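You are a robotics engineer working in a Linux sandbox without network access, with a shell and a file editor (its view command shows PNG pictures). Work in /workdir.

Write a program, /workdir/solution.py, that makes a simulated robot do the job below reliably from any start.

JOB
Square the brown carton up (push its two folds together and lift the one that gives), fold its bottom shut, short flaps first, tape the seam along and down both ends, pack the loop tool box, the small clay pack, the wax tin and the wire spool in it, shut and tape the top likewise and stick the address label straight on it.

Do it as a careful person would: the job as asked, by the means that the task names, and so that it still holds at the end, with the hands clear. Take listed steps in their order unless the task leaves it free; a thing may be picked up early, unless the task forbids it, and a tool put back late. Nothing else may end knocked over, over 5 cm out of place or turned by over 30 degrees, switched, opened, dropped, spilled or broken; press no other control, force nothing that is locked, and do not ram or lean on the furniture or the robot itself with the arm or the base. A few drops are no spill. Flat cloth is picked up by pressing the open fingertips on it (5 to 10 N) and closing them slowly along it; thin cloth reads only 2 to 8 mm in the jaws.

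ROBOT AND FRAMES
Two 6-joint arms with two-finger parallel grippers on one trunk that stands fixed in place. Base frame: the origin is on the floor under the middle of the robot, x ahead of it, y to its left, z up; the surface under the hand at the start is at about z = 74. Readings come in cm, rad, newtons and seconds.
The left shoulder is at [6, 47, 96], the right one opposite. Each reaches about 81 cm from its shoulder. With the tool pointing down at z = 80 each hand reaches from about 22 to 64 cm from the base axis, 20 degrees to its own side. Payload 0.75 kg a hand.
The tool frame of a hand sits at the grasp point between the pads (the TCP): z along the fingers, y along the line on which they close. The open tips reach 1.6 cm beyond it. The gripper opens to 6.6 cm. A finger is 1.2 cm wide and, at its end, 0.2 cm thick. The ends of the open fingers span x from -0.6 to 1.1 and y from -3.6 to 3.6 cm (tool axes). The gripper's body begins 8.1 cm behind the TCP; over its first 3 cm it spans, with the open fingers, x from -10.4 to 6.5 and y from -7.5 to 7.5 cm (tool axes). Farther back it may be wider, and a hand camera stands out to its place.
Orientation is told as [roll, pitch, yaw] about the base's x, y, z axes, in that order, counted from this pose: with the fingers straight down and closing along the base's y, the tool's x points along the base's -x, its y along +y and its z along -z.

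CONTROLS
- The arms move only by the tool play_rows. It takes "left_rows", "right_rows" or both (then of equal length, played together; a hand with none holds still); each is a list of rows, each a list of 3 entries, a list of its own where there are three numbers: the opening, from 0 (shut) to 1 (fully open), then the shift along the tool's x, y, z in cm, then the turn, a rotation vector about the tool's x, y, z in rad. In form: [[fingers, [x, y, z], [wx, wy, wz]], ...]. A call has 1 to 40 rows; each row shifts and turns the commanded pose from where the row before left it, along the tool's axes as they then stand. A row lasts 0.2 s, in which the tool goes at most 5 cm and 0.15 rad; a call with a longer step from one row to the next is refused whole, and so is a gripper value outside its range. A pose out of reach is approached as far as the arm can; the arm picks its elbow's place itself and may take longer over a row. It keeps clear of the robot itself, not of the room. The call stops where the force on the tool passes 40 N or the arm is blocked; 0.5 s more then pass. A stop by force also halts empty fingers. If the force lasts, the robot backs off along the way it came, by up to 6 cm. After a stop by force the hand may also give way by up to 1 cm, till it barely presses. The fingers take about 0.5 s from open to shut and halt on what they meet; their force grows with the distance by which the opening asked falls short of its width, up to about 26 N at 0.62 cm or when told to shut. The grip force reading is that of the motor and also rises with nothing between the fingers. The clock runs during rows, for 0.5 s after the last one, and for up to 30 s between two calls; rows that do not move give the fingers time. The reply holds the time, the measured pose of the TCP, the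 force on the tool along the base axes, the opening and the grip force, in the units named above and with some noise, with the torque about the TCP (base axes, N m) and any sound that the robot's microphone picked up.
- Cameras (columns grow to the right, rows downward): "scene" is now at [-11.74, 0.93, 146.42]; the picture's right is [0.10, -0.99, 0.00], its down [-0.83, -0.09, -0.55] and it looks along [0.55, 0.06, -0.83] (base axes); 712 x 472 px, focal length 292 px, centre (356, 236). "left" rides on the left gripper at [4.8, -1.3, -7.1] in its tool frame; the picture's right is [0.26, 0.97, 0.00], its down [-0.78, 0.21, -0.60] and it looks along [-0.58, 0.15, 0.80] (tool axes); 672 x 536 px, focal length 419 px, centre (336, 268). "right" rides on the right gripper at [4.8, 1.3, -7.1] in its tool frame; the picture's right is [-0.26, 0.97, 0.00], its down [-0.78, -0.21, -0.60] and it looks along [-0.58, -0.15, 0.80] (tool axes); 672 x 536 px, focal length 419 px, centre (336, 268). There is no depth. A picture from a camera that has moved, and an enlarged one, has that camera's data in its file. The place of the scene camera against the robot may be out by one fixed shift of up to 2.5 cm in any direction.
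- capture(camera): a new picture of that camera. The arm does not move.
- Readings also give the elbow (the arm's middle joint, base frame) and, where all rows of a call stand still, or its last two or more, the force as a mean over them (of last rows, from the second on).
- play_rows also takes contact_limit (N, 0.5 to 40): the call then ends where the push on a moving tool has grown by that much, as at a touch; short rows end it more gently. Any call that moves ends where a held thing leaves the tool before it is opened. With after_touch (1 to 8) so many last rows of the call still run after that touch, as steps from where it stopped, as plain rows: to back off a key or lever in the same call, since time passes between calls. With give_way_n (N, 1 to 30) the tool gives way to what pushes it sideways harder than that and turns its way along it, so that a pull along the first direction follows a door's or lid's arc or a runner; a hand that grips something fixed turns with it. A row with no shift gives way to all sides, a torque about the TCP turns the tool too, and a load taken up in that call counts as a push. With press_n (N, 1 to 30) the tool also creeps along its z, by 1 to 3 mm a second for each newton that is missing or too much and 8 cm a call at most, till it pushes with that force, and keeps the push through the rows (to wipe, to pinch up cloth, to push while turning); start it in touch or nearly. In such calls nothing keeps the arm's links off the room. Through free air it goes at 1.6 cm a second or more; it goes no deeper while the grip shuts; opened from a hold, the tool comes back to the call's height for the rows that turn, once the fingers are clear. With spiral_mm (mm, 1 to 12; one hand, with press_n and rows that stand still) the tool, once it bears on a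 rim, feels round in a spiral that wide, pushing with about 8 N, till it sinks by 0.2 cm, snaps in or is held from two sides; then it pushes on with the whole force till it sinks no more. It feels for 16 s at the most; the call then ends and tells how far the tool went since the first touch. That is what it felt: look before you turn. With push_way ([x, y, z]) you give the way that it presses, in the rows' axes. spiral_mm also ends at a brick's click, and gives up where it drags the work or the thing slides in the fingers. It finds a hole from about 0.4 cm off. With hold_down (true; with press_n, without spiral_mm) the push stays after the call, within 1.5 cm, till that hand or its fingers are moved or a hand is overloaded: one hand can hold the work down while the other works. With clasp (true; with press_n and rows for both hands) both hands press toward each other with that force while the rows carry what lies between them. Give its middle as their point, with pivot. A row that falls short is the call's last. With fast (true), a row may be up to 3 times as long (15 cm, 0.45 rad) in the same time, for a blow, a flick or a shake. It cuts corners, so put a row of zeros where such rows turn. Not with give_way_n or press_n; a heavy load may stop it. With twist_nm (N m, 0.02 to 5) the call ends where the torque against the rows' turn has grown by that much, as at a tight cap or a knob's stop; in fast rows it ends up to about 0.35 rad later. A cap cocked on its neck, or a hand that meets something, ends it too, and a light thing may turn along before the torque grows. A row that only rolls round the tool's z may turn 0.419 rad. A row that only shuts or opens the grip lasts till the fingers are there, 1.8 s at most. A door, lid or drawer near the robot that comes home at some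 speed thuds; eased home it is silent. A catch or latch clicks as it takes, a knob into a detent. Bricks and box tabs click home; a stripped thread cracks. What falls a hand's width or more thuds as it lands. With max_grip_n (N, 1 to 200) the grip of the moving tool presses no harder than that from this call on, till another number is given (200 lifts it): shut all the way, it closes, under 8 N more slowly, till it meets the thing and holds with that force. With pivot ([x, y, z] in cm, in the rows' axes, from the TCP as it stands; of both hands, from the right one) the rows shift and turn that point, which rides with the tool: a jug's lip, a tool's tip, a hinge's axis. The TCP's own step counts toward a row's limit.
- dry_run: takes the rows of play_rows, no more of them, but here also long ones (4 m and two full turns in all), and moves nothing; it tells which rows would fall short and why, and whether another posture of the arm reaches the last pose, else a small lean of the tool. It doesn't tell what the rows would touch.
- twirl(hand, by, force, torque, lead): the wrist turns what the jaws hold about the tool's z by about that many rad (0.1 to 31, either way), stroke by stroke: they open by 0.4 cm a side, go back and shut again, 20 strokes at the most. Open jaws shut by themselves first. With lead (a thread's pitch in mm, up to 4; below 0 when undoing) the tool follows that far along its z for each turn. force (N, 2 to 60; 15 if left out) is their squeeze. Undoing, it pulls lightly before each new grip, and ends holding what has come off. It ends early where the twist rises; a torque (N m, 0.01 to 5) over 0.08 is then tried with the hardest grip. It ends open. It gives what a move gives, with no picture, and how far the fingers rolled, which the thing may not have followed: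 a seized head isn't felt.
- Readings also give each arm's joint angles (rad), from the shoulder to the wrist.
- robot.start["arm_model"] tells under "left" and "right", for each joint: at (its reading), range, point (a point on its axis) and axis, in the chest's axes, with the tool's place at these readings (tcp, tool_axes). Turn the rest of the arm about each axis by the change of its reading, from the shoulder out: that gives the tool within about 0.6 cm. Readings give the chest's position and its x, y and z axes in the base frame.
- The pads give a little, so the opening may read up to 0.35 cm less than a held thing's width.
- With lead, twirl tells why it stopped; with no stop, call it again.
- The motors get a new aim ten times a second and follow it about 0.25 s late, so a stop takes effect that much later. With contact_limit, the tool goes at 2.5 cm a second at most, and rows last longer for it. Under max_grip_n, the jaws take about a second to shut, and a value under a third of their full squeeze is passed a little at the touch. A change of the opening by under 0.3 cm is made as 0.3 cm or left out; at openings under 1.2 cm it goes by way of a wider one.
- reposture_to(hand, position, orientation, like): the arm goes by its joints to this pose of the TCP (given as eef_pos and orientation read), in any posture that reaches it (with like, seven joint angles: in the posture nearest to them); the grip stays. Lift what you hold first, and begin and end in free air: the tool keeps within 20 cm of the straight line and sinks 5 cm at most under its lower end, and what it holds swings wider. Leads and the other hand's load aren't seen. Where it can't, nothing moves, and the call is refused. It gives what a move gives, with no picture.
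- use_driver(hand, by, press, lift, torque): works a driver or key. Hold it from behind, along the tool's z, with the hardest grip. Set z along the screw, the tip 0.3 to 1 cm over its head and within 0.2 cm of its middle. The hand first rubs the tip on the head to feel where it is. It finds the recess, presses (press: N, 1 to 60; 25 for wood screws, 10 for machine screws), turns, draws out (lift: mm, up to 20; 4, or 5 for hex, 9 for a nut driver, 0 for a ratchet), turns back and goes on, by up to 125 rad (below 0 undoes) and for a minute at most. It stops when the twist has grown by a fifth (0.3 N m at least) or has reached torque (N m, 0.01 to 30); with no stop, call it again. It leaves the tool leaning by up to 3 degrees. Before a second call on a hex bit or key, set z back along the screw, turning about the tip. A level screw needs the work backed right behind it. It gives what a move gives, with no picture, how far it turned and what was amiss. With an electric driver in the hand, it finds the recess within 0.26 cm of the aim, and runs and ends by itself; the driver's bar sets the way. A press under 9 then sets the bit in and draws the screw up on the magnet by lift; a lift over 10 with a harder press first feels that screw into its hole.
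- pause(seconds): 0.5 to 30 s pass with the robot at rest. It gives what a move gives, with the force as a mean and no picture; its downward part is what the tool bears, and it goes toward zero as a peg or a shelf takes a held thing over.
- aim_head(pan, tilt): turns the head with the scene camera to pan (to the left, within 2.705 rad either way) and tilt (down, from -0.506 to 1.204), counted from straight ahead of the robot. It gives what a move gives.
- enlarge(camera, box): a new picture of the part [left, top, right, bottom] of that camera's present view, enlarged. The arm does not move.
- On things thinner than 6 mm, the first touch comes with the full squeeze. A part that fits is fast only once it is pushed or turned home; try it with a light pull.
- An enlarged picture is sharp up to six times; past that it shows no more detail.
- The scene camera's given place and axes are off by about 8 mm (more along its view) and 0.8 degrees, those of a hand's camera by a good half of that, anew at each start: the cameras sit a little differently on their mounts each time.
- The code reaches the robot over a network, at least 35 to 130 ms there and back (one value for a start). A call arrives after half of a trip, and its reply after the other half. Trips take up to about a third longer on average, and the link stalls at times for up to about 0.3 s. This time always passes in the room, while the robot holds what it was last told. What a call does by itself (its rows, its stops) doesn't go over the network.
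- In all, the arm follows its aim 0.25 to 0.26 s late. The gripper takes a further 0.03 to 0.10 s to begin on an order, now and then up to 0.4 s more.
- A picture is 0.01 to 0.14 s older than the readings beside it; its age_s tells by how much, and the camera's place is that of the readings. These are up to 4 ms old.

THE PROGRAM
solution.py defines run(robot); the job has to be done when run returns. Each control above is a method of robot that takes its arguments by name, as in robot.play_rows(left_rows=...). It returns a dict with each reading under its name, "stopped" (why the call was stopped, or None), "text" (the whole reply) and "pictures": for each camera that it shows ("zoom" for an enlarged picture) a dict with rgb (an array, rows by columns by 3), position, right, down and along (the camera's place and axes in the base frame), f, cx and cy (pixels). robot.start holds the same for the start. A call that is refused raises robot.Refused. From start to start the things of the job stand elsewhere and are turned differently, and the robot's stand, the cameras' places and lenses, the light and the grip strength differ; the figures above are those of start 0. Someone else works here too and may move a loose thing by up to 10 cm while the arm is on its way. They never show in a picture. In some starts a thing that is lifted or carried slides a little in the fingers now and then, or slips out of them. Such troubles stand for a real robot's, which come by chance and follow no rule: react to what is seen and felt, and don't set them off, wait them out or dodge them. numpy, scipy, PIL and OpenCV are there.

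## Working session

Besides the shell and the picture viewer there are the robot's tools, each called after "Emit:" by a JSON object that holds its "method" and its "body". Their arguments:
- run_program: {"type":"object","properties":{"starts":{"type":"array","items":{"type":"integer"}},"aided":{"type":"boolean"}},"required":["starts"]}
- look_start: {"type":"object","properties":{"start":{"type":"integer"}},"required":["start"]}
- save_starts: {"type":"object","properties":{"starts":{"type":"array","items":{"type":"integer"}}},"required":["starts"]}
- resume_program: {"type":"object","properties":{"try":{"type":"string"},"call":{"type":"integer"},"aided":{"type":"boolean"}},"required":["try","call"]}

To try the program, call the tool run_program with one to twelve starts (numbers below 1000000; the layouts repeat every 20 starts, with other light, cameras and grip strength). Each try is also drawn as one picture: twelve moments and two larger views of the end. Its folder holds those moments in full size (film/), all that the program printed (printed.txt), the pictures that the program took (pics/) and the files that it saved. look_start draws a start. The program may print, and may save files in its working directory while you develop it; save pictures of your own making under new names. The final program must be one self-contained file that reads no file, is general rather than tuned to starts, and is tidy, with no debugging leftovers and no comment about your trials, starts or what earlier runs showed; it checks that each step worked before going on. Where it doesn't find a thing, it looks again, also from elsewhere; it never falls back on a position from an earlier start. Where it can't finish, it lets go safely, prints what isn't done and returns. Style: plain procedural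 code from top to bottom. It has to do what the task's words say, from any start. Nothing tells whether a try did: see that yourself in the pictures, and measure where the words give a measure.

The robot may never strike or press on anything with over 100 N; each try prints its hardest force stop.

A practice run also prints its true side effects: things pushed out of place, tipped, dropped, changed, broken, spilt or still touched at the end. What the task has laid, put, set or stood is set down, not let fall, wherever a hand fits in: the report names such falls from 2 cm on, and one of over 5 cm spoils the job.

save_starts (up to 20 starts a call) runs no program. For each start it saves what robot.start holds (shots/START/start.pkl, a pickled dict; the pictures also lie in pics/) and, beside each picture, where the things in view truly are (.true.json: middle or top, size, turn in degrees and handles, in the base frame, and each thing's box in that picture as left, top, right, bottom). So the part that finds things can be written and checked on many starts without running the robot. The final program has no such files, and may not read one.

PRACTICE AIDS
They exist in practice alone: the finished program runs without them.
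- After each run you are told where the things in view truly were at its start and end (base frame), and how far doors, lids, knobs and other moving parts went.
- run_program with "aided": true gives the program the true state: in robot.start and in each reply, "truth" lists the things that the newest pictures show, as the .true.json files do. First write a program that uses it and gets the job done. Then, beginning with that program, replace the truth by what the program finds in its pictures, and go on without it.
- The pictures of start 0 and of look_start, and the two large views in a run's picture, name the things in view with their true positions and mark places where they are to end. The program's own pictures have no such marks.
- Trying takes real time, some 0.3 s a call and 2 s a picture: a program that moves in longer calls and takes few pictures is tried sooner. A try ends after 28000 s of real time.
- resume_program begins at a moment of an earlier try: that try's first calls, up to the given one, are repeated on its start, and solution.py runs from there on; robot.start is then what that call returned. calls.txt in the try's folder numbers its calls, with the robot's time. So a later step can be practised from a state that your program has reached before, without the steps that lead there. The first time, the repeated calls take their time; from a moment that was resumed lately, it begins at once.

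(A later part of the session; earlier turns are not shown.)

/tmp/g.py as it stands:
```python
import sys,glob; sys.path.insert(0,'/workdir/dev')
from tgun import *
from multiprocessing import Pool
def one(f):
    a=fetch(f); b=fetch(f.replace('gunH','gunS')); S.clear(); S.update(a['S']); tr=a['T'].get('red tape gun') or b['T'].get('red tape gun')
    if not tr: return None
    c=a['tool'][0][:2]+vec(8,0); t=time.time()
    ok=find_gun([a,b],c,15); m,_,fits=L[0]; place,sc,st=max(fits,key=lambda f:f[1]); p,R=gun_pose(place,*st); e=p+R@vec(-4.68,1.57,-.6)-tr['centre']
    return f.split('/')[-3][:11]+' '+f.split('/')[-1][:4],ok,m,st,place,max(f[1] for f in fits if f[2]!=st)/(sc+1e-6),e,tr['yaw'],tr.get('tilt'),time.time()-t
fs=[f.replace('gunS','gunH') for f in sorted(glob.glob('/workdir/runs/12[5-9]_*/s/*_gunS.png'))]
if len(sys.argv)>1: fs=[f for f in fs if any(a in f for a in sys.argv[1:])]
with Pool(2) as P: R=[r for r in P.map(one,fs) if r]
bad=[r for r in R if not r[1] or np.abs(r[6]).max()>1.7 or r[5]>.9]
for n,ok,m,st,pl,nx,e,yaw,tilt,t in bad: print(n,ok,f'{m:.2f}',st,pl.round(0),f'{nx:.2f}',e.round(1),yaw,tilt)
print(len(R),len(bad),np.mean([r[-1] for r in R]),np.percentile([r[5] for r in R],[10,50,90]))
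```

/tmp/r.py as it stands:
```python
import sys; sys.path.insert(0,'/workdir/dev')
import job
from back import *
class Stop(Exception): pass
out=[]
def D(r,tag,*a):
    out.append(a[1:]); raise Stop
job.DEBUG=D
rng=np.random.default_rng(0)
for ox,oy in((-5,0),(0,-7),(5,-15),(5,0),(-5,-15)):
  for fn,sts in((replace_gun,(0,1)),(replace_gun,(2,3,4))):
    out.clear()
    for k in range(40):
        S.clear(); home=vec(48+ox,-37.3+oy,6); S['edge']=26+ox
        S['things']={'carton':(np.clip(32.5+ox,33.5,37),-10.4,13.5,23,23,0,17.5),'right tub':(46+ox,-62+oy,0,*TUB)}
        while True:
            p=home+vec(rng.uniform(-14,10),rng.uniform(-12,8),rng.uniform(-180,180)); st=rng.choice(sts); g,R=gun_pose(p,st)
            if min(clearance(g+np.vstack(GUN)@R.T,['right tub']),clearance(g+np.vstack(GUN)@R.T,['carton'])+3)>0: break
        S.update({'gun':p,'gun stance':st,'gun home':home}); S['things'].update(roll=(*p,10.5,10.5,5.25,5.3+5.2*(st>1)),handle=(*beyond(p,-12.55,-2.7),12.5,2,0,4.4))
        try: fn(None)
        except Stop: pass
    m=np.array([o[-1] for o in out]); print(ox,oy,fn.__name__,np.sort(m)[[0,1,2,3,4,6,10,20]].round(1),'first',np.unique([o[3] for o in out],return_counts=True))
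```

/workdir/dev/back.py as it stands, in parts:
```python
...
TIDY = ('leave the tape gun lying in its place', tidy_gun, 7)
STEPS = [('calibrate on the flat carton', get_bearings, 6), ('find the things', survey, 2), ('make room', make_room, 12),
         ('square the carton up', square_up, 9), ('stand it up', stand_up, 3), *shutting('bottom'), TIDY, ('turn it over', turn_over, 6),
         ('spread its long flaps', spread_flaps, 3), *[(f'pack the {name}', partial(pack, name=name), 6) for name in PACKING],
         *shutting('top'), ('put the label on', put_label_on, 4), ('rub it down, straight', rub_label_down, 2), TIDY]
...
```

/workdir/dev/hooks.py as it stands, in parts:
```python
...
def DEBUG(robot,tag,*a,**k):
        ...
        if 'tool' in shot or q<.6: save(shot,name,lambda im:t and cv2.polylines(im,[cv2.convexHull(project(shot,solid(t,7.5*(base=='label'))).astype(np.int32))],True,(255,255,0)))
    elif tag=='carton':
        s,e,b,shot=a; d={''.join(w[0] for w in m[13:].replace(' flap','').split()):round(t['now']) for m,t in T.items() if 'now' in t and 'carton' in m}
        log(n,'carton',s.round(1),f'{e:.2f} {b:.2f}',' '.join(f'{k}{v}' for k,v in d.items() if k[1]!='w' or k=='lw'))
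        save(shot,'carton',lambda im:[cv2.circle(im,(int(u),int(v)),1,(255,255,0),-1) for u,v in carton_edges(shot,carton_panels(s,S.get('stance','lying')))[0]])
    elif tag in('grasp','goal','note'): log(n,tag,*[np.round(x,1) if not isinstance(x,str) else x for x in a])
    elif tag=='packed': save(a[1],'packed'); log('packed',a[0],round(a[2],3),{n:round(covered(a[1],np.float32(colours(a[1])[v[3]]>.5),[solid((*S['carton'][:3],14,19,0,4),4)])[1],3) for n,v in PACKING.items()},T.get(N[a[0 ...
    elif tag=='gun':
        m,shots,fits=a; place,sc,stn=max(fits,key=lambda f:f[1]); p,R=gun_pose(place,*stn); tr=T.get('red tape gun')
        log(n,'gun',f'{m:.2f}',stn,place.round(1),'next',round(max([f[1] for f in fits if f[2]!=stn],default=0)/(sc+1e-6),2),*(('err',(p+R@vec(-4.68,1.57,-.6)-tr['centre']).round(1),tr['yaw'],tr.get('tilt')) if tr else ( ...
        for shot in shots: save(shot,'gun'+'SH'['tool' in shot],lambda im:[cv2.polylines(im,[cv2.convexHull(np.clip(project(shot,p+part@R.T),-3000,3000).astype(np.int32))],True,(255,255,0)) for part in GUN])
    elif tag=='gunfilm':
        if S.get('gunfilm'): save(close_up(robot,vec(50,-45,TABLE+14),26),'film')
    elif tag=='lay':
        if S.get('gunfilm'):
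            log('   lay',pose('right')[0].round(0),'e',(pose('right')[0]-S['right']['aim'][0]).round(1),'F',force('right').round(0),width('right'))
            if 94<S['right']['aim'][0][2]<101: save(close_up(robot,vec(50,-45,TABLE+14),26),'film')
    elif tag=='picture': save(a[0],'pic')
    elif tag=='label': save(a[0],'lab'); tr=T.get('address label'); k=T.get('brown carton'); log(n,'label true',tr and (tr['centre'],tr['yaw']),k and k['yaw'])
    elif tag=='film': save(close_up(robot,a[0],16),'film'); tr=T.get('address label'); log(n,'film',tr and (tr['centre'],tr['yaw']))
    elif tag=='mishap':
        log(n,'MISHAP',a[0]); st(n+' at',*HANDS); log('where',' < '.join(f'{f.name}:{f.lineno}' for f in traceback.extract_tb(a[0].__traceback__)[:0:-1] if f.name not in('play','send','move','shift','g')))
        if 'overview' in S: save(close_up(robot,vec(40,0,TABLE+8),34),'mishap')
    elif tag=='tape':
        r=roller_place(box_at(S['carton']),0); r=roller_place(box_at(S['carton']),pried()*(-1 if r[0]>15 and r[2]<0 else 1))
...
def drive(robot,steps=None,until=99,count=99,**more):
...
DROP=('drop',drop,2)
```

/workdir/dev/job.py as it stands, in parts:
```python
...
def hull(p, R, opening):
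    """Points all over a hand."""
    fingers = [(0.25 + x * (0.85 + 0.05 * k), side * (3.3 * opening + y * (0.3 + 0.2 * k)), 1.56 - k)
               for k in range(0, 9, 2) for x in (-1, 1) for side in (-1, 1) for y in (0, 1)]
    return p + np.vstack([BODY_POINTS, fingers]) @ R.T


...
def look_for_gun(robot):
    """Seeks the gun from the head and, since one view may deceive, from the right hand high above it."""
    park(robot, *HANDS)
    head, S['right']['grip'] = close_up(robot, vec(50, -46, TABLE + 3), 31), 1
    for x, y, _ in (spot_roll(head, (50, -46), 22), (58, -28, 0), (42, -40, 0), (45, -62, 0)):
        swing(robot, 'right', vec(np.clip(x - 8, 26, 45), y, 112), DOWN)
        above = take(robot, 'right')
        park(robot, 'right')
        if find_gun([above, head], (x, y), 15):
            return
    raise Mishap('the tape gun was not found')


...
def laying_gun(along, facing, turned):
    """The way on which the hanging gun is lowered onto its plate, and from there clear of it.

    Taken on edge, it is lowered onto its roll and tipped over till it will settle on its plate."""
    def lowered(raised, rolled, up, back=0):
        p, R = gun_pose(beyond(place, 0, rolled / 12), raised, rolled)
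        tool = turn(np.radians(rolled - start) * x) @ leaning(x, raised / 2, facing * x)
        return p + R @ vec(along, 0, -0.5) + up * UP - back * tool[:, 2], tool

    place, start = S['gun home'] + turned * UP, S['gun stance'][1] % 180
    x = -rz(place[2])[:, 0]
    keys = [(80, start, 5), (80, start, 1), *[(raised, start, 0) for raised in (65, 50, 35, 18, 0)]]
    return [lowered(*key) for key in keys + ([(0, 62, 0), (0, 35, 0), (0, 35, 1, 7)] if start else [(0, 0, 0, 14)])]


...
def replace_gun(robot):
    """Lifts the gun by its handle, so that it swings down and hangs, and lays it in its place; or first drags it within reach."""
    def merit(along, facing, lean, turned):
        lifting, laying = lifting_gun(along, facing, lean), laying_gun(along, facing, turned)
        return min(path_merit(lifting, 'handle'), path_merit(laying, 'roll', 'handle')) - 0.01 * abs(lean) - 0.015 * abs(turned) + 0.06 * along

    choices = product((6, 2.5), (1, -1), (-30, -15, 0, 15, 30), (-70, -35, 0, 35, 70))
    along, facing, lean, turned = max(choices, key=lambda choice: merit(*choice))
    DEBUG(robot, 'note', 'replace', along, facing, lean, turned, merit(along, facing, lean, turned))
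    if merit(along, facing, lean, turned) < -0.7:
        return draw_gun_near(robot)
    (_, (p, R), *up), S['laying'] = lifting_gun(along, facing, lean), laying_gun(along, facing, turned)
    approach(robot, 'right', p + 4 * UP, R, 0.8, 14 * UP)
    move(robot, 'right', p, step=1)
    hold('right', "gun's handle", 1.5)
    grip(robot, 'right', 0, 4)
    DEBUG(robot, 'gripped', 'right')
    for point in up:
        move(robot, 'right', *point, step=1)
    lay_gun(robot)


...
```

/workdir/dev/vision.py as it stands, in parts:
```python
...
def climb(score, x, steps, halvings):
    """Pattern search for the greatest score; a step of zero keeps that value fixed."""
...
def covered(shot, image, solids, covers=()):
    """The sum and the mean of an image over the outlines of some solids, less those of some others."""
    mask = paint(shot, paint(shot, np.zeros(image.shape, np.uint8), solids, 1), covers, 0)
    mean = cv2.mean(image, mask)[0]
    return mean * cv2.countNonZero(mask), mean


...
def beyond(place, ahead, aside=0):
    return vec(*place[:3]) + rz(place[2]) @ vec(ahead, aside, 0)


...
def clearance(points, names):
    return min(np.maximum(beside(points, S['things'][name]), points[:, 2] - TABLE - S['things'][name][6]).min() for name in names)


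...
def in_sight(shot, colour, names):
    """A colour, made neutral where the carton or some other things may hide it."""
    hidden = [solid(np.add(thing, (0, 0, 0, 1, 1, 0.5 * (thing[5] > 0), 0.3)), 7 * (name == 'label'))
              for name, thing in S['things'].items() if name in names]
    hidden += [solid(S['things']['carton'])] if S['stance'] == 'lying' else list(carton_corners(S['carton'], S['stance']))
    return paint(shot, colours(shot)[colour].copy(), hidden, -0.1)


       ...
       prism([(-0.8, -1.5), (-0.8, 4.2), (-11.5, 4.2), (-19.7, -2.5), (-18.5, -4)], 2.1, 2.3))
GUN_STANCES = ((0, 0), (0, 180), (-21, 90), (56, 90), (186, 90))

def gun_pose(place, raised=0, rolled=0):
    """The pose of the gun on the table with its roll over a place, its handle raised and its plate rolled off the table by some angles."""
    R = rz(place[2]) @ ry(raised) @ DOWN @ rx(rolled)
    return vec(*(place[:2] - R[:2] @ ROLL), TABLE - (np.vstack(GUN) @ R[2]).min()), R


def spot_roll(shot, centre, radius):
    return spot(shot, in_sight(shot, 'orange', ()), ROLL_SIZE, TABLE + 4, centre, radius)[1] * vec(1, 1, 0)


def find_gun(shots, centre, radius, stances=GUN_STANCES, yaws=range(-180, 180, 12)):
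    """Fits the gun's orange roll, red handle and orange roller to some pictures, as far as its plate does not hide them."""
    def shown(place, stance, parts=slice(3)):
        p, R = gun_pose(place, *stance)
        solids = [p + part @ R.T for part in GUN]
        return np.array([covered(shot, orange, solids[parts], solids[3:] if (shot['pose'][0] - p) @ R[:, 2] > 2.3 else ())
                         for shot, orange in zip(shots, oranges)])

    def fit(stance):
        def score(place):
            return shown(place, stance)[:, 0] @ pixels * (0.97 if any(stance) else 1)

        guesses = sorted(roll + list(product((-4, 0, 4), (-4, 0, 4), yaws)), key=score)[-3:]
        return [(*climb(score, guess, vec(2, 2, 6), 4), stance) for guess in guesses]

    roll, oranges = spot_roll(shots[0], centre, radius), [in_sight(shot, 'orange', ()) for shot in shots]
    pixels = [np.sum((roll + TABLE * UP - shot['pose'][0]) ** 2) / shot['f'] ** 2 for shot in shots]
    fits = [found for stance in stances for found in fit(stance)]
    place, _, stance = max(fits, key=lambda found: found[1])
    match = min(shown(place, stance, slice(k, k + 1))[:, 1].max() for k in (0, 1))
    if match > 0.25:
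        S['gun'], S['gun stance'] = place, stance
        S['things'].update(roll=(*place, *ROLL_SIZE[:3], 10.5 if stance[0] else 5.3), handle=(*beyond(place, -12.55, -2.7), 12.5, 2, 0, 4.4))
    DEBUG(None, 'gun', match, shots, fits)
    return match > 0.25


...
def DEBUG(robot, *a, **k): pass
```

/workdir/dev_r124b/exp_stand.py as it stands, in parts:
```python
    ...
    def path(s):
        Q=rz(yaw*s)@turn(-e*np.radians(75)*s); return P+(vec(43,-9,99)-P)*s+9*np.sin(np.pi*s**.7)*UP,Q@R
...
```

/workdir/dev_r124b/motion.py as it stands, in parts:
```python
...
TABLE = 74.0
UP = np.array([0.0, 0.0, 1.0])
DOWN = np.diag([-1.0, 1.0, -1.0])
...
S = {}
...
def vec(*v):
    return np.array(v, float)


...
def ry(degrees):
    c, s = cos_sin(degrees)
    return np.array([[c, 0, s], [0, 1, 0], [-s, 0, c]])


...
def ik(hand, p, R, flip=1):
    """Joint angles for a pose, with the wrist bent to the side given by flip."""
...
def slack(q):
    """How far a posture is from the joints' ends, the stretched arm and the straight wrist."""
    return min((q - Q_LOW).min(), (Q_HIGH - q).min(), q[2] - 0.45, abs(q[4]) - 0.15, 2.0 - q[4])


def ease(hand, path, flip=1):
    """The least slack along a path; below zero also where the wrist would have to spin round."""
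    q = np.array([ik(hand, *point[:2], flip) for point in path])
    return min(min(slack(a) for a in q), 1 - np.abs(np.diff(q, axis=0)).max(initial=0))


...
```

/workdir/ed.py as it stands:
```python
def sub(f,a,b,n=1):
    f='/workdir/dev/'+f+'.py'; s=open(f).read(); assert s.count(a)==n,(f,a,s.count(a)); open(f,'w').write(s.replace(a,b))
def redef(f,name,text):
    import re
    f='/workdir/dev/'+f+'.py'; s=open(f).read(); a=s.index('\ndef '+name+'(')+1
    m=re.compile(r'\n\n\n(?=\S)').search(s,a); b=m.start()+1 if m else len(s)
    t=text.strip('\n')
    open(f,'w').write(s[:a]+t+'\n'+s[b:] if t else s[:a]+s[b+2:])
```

View /workdir/v/a.png

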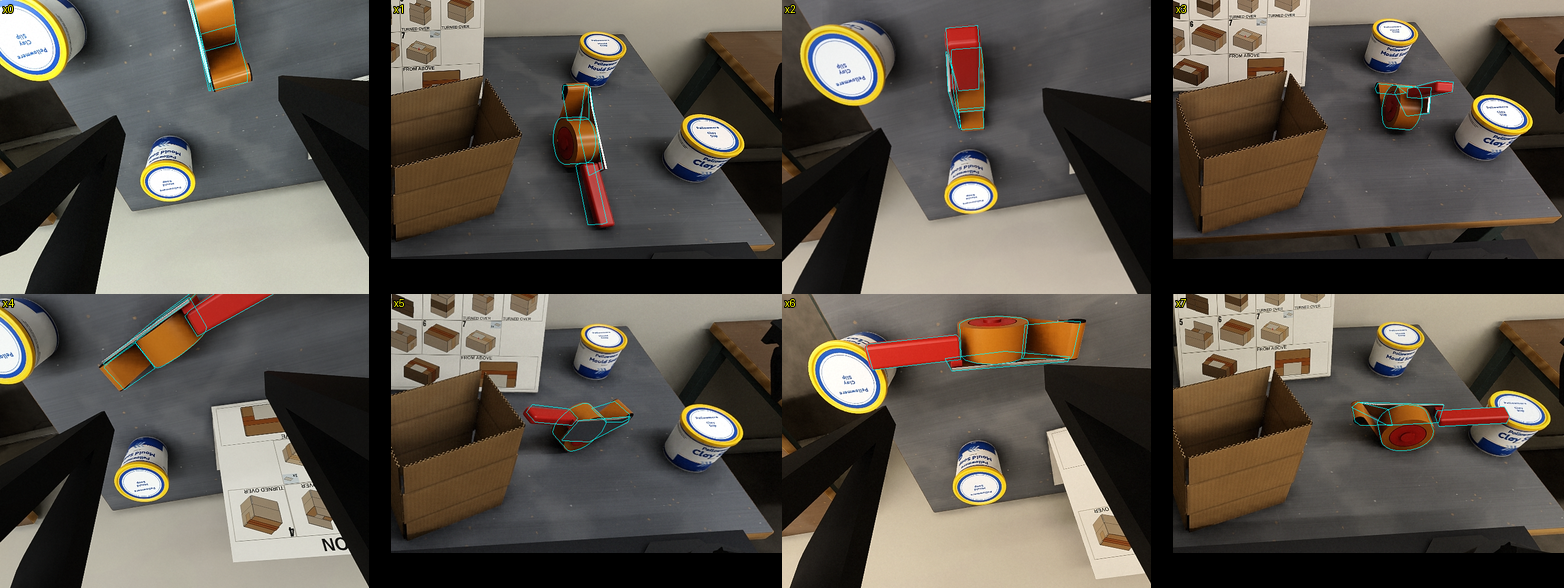

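```bash
cd /workdir; cat > /tmp/e.py <<'E'
import sys; sys.path.insert(0,'/workdir')
from ed import *
redef('vision','find_gun','''def find_gun(shots, centre, radius, stances=GUN_STANCES, yaws=range(-180, 180, 12)):
    """Fits the gun's orange roll, red handle and orange roller to some pictures, as far as its plate does not hide them."""
    def shown(state, parts=slice(3)):
        p, R = gun_pose(state[:3], *state[3:])
        solids = [p + part @ R.T for part in GUN]
        return np.array([covered(shot, orange, solids[parts], solids[3:] if (shot['pose'][0] - p) @ R[:, 2] > 2.3 else ())
                         for shot, orange in zip(shots, oranges)])

    def score(state):
        return shown(state)[:, 0] @ pixels * (0.97 if state[4] else 1)

    roll, oranges, fits = spot_roll(shots[0], centre, radius), [in_sight(shot, 'orange', ()) for shot in shots], []
    pixels = [np.sum((roll + TABLE * UP - shot['pose'][0]) ** 2) / shot['f'] ** 2 for shot in shots]
    for raised, rolled in stances:
        guesses = [vec(*roll + step, raised, rolled) for step in product((-4, 0, 4), (-4, 0, 4), yaws)]
        fits += [climb(score, guess, vec(2, 2, 6, 8 * (rolled == 90), 0), 4) for guess in sorted(guesses, key=score)[-3:]]
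    state, _ = max(fits, key=lambda fit: fit[1])
    match = min(shown(state, slice(k, k + 1))[:, 1].max() for k in (0, 1))
    if match > 0.25:
        place, S['gun stance'] = S['gun'], _ = state[:3], tuple(state[3:])
        S['things'].update(roll=(*place, *ROLL_SIZE[:3], 10.5 if state[4] == 90 else 5.3),
                           handle=(*beyond(place, -12.55, -2.7), 12.5, 2, 0, 4.4))
    DEBUG(None, 'gun', match, shots, fits)
    return match > 0.25
''')
sub('vision',"        place, S['gun stance'] = S['gun'], _ = state[:3], tuple(state[3:])\n        S['things'].update(roll=(*place, *ROLL_SIZE[:3], 10.5 if state[4] == 90 else 5.3),\n                           handle=(*beyond(place, -12.55, -2.7), 12.5, 2, 0, 4.4))",
"        S['gun'], S['gun stance'] = state[:3], tuple(state[3:])\n        S['things'].update(roll=(*state[:3], *ROLL_SIZE[:3], 10.5 if state[4] == 90 else 5.3),\n                           handle=(*beyond(state, -12.55, -2.7), 12.5, 2, 0, 4.4))")
sub('vision',"(-21, 90), (56, 90), (186, 90))","(-21, 90), (15, 90), (49, 90), (186, 90))")
sub('job',"vec(np.clip(x - 8, 26, 45), y, 112), DOWN)","vec(np.clip(x - 14, 26, 42), y, 112), ry(8) @ DOWN)")
sub('hooks',"place,sc,stn=max(fits,key=lambda f:f[1]); p,R=gun_pose(place,*stn)","x,sc=max(fits,key=lambda f:f[1]); place,stn=x[:3],x[3:].round(); p,R=gun_pose(place,*stn)")
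sub('hooks',"if f[2]!=stn]","if f[0][4]!=stn[1] or abs(f[0][3]-stn[0])>20]")
s=open('/tmp/g.py').read().replace("place,sc,st=max(fits,key=lambda f:f[1]);","x,sc=max(fits,key=lambda f:f[1]); place,st=x[:3],x[3:].round();").replace("if f[2]!=st)","if f[0][4]!=st[1] or abs(f[0][3]-st[0])>20)"); open('/tmp/g.py','w').write(s)
s=open('/tmp/r.py').read().replace("(replace_gun,(0,1)),(replace_gun,(2,3,4))","(replace_gun,(0,1)),(replace_gun,(2,2,2,3,4,5))").replace("st=rng.choice(sts); g,R=gun_pose(p,st)","st=GUN_STANCES[rng.choice(sts)]; g,R=gun_pose(p,*st)").replace("(st>1)","(st[1]==90)").replace("range(40)","range(24)").replace("[[0,1,2,3,4,6,10,20]]","[[0,1,2,3,4,6,10,20]]"); open('/tmp/r.py','w').write(s)
E
python3 /tmp/e.py; python3 -c "
import sys; sys.path.insert(0,'dev')
from motion import *
print(ry(8)@DOWN@vec(-.58,-.15,.8), [slack(ik('right',vec(x,y,112),ry(8)@DOWN)) for x in(26,42) for y in(-28,-45,-65)])"; OMP_NUM_THREADS=1 timeout 570 python3 /tmp/g.py
```

```text
[ 0.463017   -0.15       -0.87293485] [np.float64(0.1492474632817975), np.float64(0.09249026432052698), np.float64(0.1467290379013464), np.float64(0.0052200661624248745), np.float64(0.063687917027196), np.float64(0.01328707684865349)]
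126_start3 0297 False 0.00 [-36.  90.] [  45.   -5. -108.] 1.15 [-6.2 53.3 -0.5] -11.0 90
126_start3 0332 False 0.00 [-38.  90.] [  45.   -5. -109.] 1.13 [-6.3 53.2 -0.1] -11.0 90
126_start7 0255 False 0.02 [-18.  90.] [ 45. -39. -76.] 0.38 [0.5 0.1 0.1] -77.0 90
126_start7 0271 False 0.01 [-21.  90.] [ 46. -39. -75.] 0.41 [ 0.9 -0.4 -0.1] -74.0 90
126_start7 0286 False 0.00 [-22.  90.] [ 46. -39. -74.] 0.75 [ 0.9 -0.5  0.1] -73.0 90
126_start7 0327 False 0.00 [-20.  90.] [ 47. -38. -72.] 0.79 [ 0.8 -0.1 -0. ] -71.0 90
126_start7 0341 False 0.00 [-22.  90.] [ 47. -37. -76.] 0.75 [ 0.8 -0.4  0.1] -75.0 90
126_start9 0322 False 0.09 [-20.  90.] [ 45. -40.   0.] 0.77 [ 0.5  0.6 -0. ] 3.0 90
126_start9 0348 False 0.09 [-22.  90.] [ 46. -40.   2.] 0.78 [0.6 0.4 0.1] 4.0 90
126_start9 0373 False 0.10 [-21.  90.] [ 47. -40.   3.] 0.78 [ 0.7  0.4 -0.1] 5.0 90
75 10 1.4218091519673666 [0.49 0.61 0.77]
```

```bash
cd /workdir; OMP_NUM_THREADS=1 timeout 570 python3 /tmp/r.py
```

```text
-5 0 replace_gun [-0.6 -0.3  0.3  0.5  0.9  1.6  2.2  2.4] first (array([-35,   0]), array([ 2, 22]))
-5 0 replace_gun [-3.7 -1.9 -1.7 -0.8 -0.8 -0.8 -0.8 -0.8] first (array([ 0, 35]), array([21,  3]))
0 -7 replace_gun [0.1 0.3 0.4 0.6 0.8 2.  2.1 2.4] first (array([-35,   0]), array([ 1, 23]))
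0 -7 replace_gun [-0.8 -0.5 -0.1  0.1  0.4  0.6  0.9  1.5] first (array([0]), array([24]))
5 -15 replace_gun [-2.7  0.1  0.2  0.4  1.5  2.   2.2  2.4] first (array([0]), array([24]))
5 -15 replace_gun [-2.7 -1.9 -1.6 -1.6 -0.6  0.8  2.1  2.4] first (array([0]), array([24]))
5 0 replace_gun [-0.5 -0.2 -0.   0.1  0.3  0.8  1.6  2.4] first (array([-35,   0]), array([ 4, 20]))
5 0 replace_gun [-2.7 -2.  -2.  -1.7 -1.5 -0.1  0.6  1.6] first (array([ 0, 35]), array([21,  3]))
-5 -15 replace_gun [-1.2 -0.3 -0.1  0.1  0.7  0.9  2.2  2.4] first (array([0]), array([24]))
-5 -15 replace_gun [-1.9 -0.4 -0.1  0.8  0.8  1.4  1.4  1.6] first (array([0]), array([24]))
```

```bash
cd /workdir; cat > /tmp/r2.py <<'E'
import sys; sys.path.insert(0,'/workdir/dev')
from back import *
np.set_printoptions(precision=1,suppress=True,linewidth=200)
for ox,oy in((-5,0),(-5,-7),(0,0),(0,-7),(5,-15)):
    S.clear(); S.update({'gun home':vec(52.5+ox,-37.3+oy,6),'gun stance':(-21,90)}); S['things']={'carton':(np.clip(32.5+ox,33.5,37),-10.4,13.5,23,23,0,17.5),'right tub':(46+ox,-62+oy,0,*TUB)}
    print(ox,oy)
    for facing in(1,-1):
      for along in(6,):
        for turned in(-35,0,35):
            path=laying_gun(along,facing,turned); pts=np.vstack([hull(p,R,.8) for p,R in path])
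            q=np.array([ik('right',*p) for p in path])
            print(' ',facing,along,turned,'room',round(clearance(pts,['carton']),1),round(clearance(pts,['right tub']),1),round(np.maximum(pts[:,0]-18,pts[:,2]-85).min(),1),round(pts[:,2].min()-74,1),'ease',round(ease('right',path),2),np.array([slack(a) for a in q])*10,q[-2] if turned==0 else '')
E
python3 /tmp/r2.py
```

```text
-5 0
  1 6 -35 room -2.4 7.2 4.2 3.1 ease -0.47 [8.7 8.8 8.7 8.2 8.1 7.6 7.1 1.9 5.  3.9] 
  1 6 0 room 0.9 0.5 7.4 3.1 ease -0.05 [5.6 4.4 4.7 4.8 5.3 5.6 5.6 6.  7.5 7. ] [-0.3  0.5  2.3  1.   1.1 -1.2]
  1 6 35 room 8.1 -1.5 6.8 3.1 ease 0.22 [5.8 4.5 4.9 4.9 5.3 5.4 5.1 9.  4.5 2.2] 
  -1 6 -35 room -2.2 11.1 2.2 3.1 ease -3.81 [ 8.7  8.8  8.7  8.2  8.1  7.6  7.1 -0.3  5.   3.9] 
  -1 6 0 room 0.9 0.5 4.3 3.1 ease -4.24 [5.4 4.4 4.7 4.8 5.2 4.4 3.4 5.3 7.5 7. ] [-0.3  0.5  2.3  1.   1.1  1.9]
  -1 6 35 room 7.9 -1.5 4.3 3.1 ease 0.22 [5.8 4.5 4.9 4.9 5.3 5.3 4.1 9.  4.5 2.2] 
-5 -7
  1 6 -35 room 2.2 7.2 4.2 3.1 ease -0.18 [8.5 7.5 7.5 7.2 7.2 6.9 6.5 2.9 5.1 4.6] 
  1 6 0 room 7.7 0.5 7.4 3.1 ease 0.03 [4.9 3.6 4.1 4.2 4.9 5.2 5.2 6.9 7.1 5.8] [-0.5  0.5  2.2  0.8  1.2 -1.2]
  1 6 35 room 14.2 -1.5 6.8 3.1 ease 0.11 [7.1 5.9 6.1 5.8 6.  5.7 5.  8.3 3.5 1.1] 
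  -1 6 -35 room 0.7 11.1 2.2 3.1 ease -4.1 [8.5 7.5 7.5 7.2 7.2 6.9 6.5 1.2 5.1 4.6] 
  -1 6 0 room 7.7 0.5 4.3 3.1 ease -4.31 [2.3 2.9 2.7 2.6 2.2 1.8 1.2 6.7 7.1 5.8] [-0.5  0.5  2.2  0.8  1.2  1.9]
  -1 6 35 room 14.2 -1.5 4.3 3.1 ease 0.11 [7.1 5.9 6.1 5.8 6.  5.7 5.  8.3 3.5 1.1] 
0 0
  1 6 -35 room -2.4 7.2 8.4 3.1 ease -0.41 [8.6 8.8 8.9 8.5 8.5 8.2 7.2 2.7 6.7 5.6] 
  1 6 0 room 2.1 0.5 12.3 3.1 ease 0.09 [5.6 4.4 4.8 4.9 5.5 5.9 6.2 6.6 6.8 6.6] [-0.2  0.5  2.1  1.   1.2 -1.1]
  1 6 35 room 9.2 -1.5 11.7 3.1 ease 0.11 [6.  4.8 5.1 5.1 5.6 5.7 5.7 7.9 3.4 1.1] 
  -1 6 -35 room -2.2 11.1 5.1 3.1 ease -3.88 [8.6 8.8 8.9 8.5 8.5 8.2 7.2 0.6 6.7 5.6] 
  -1 6 0 room 2.1 0.5 8.6 3.1 ease -4.38 [4.4 4.4 4.8 4.6 4.1 3.4 2.7 4.6 6.8 6.6] [-0.2  0.5  2.1  1.   1.2  2.1]
  -1 6 35 room 9.1 -1.5 9.3 3.1 ease 0.11 [6.  4.8 5.1 5.1 5.6 5.6 4.4 7.9 3.4 1.1] 
0 -7
  1 6 -35 room 3.4 7.2 8.4 3.1 ease -0.13 [8.7 7.7 7.7 7.4 7.5 7.4 7.3 3.5 6.8 6.2] 
  1 6 0 room 8.9 0.5 12.3 3.1 ease 0.15 [5.  3.7 4.2 4.4 5.1 5.6 5.9 7.5 6.4 5.4] [-0.4  0.6  2.   0.8  1.3 -1.1]
  1 6 35 room 15.0 -1.5 11.7 3.1 ease -0.02 [ 7.1  6.   6.1  5.9  6.1  5.9  5.6  7.5  2.4 -0.2] 
  -1 6 -35 room 1.9 11.1 5.1 3.1 ease -4.27 [8.7 7.7 7.7 7.4 7.5 7.4 7.3 0.1 6.8 6.2] 
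  -1 6 0 room 8.9 0.5 8.6 3.1 ease -4.43 [1.6 2.  1.9 1.7 1.4 1.1 0.7 6.  6.4 5.4] [-0.4  0.6  2.   0.8  1.3  2. ]
  -1 6 35 room 15.0 -1.5 9.3 3.1 ease -0.02 [ 7.1  6.   6.1  5.9  6.1  5.9  5.6  7.5  2.4 -0.2] 
5 -15
  1 6 -35 room 11.4 7.2 13.3 3.1 ease 0.13 [7.9 6.8 7.  6.9 7.3 7.5 7.4 5.2 6.9 8.5] 
  1 6 0 room 17.0 0.5 17.3 3.1 ease 0.34 [5.2 3.9 4.4 4.6 5.4 6.  6.5 7.9 4.8 3.4] [-0.5  0.7  1.7  0.7  1.5 -1. ]
  1 6 35 room 22.2 -1.5 16.7 3.1 ease -0.47 [ 8.6  7.6  7.6  7.2  7.2  6.9  6.6  5.6 -0.7 -4.7] 
  -1 6 -35 room 9.7 11.1 9.4 3.1 ease -4.41 [7.9 6.8 7.  6.9 7.3 7.1 6.1 0.9 6.9 8.1] 
  -1 6 0 room 17.0 0.5 13.2 3.1 ease 0.0 [0.5 0.7 0.6 0.5 0.4 0.2 0.  6.5 4.8 3.4] [-0.5  0.7  1.7  0.7  1.5  2.1]
  -1 6 35 room 22.2 -1.5 14.0 3.1 ease -0.47 [ 8.6  7.6  7.6  7.2  7.2  6.9  6.6  5.6 -0.7 -4.7] 
```

```bash
cd /workdir; cat > /tmp/e.py <<'E'
import sys; sys.path.insert(0,'/workdir')
from ed import *
sub('job',"([(0, 62, 0), (0, 35, 0), (0, 35, 1, 7)] if start else [(0, 0, 0, 14)])","([(0, 78, 0), (0, 65, 0), (0, 50, 0), (0, 35, 0), (0, 35, 1.5, 4)] if start else [(0, 0, 0, 14)])")
sub('job',"(-70, -35, 0, 35, 70))","(-35, -15, 0, 15, 35))")
sub('job',"""    return [lowered(*key) for key in keys + ([(0, 78, 0), (0, 65, 0), (0, 50, 0), (0, 35, 0), (0, 35, 1.5, 4)] if start else [(0, 0, 0, 14)])]
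""","""    keys += [*[(0, rolled, 0) for rolled in (78, 65, 50, 35)], (0, 35, 1.5, 4)] if start else [(0, 0, 0, 14)]
    return [lowered(*key) for key in keys]
""")
sub('hooks',"if 94<S['right']['aim'][0][2]<101:","if S['gun stance'][1]==90 and (S['right']['aim'][0][2]<88 or 95<S['right']['aim'][0][2]<98):")
E
python3 /tmp/e.py; python3 /tmp/r2.py | head -7; OMP_NUM_THREADS=1 timeout 570 python3 /tmp/r.py; python3 dev/mock.py "[2]" | tail -3
```

```text
-5 0
  1 6 -35 room -2.4 8.8 4.6 3.1 ease -0.18 [8.7 8.8 8.7 8.2 8.1 7.6 7.1 4.4 2.2 3.2 5.  4.3] 
  1 6 0 room 0.9 2.7 7.4 3.1 ease 0.44 [5.6 4.4 4.7 4.8 5.3 5.6 5.6 5.1 5.7 7.3 7.5 7.6] [-0.3  0.5  2.3  1.   1.1 -1.2]
  1 6 35 room 8.1 -1.7 6.8 3.1 ease 0.3 [5.8 4.5 4.9 4.9 5.3 5.4 5.1 6.8 9.  7.  4.5 3. ] 
  -1 6 -35 room -2.2 12.5 2.2 3.1 ease -4.1 [8.7 8.8 8.7 8.2 8.1 7.6 7.1 4.4 2.1 3.2 5.  4.3] 
  -1 6 0 room 0.9 2.7 4.3 3.1 ease -4.84 [ 5.4  4.4  4.7  4.8  5.2  4.4  3.4 -0.7  4.3  7.3  7.5  7.6] [-0.3  0.5  2.3  1.   1.1  1.9]
  -1 6 35 room 7.9 -1.7 4.3 3.1 ease 0.3 [5.8 4.5 4.9 4.9 5.3 5.3 4.1 6.8 9.  7.  4.5 3. ] 
-5 0 replace_gun [-0.6 -0.3  0.3  0.5  0.9  1.9  2.2  2.4] first (array([-15,   0]), array([ 2, 22]))
-5 0 replace_gun [-3.7 -1.3 -1.3 -0.3 -0.2  0.4  0.6  0.9] first (array([ 0, 15, 35]), array([ 5, 17,  2]))
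0 -7 replace_gun [0.1 0.3 0.4 0.6 0.8 2.  2.1 2.4] first (array([ 0, 15]), array([22,  2]))
0 -7 replace_gun [-0.8 -0.5  0.3  0.6  0.7  0.8  1.4  2.2] first (array([ 0, 15]), array([20,  4]))
5 -15 replace_gun [-2.7  0.1  0.2  0.4  1.5  2.   2.2  2.4] first (array([0]), array([24]))
5 -15 replace_gun [-2.7 -1.9 -1.6 -1.6 -0.6  0.8  2.1  2.4] first (array([0]), array([24]))
5 0 replace_gun [-0.5 -0.2  0.1  0.3  0.3  0.8  1.9  2.4] first (array([-15,   0]), array([ 4, 20]))
5 0 replace_gun [-2.7 -1.7 -1.7 -1.5 -1.2 -0.1  0.6  2. ] first (array([ 0, 15]), array([21,  3]))
-5 -15 replace_gun [-1.2 -0.3 -0.1  0.1  0.7  0.9  2.2  2.4] first (array([0]), array([24]))
-5 -15 replace_gun [-1.9 -0.4 -0.1  0.8  0.8  1.5  2.1  2.4] first (array([0]), array([24]))
The carton is packed, taped and labelled.
2 calls 480 rows 4529 skew -15 
```

```bash
cd /workdir; cat > solution.py <<'E'
import sys; sys.path.insert(0,'/workdir/dev')
from hooks import *
def run(robot): drive(robot,STEPS[:7]+[DROP,TIDY,STEPS[7]]+[DROP,TIDY]*2,gunfilm=True)
E
```

```text
(no output)
```

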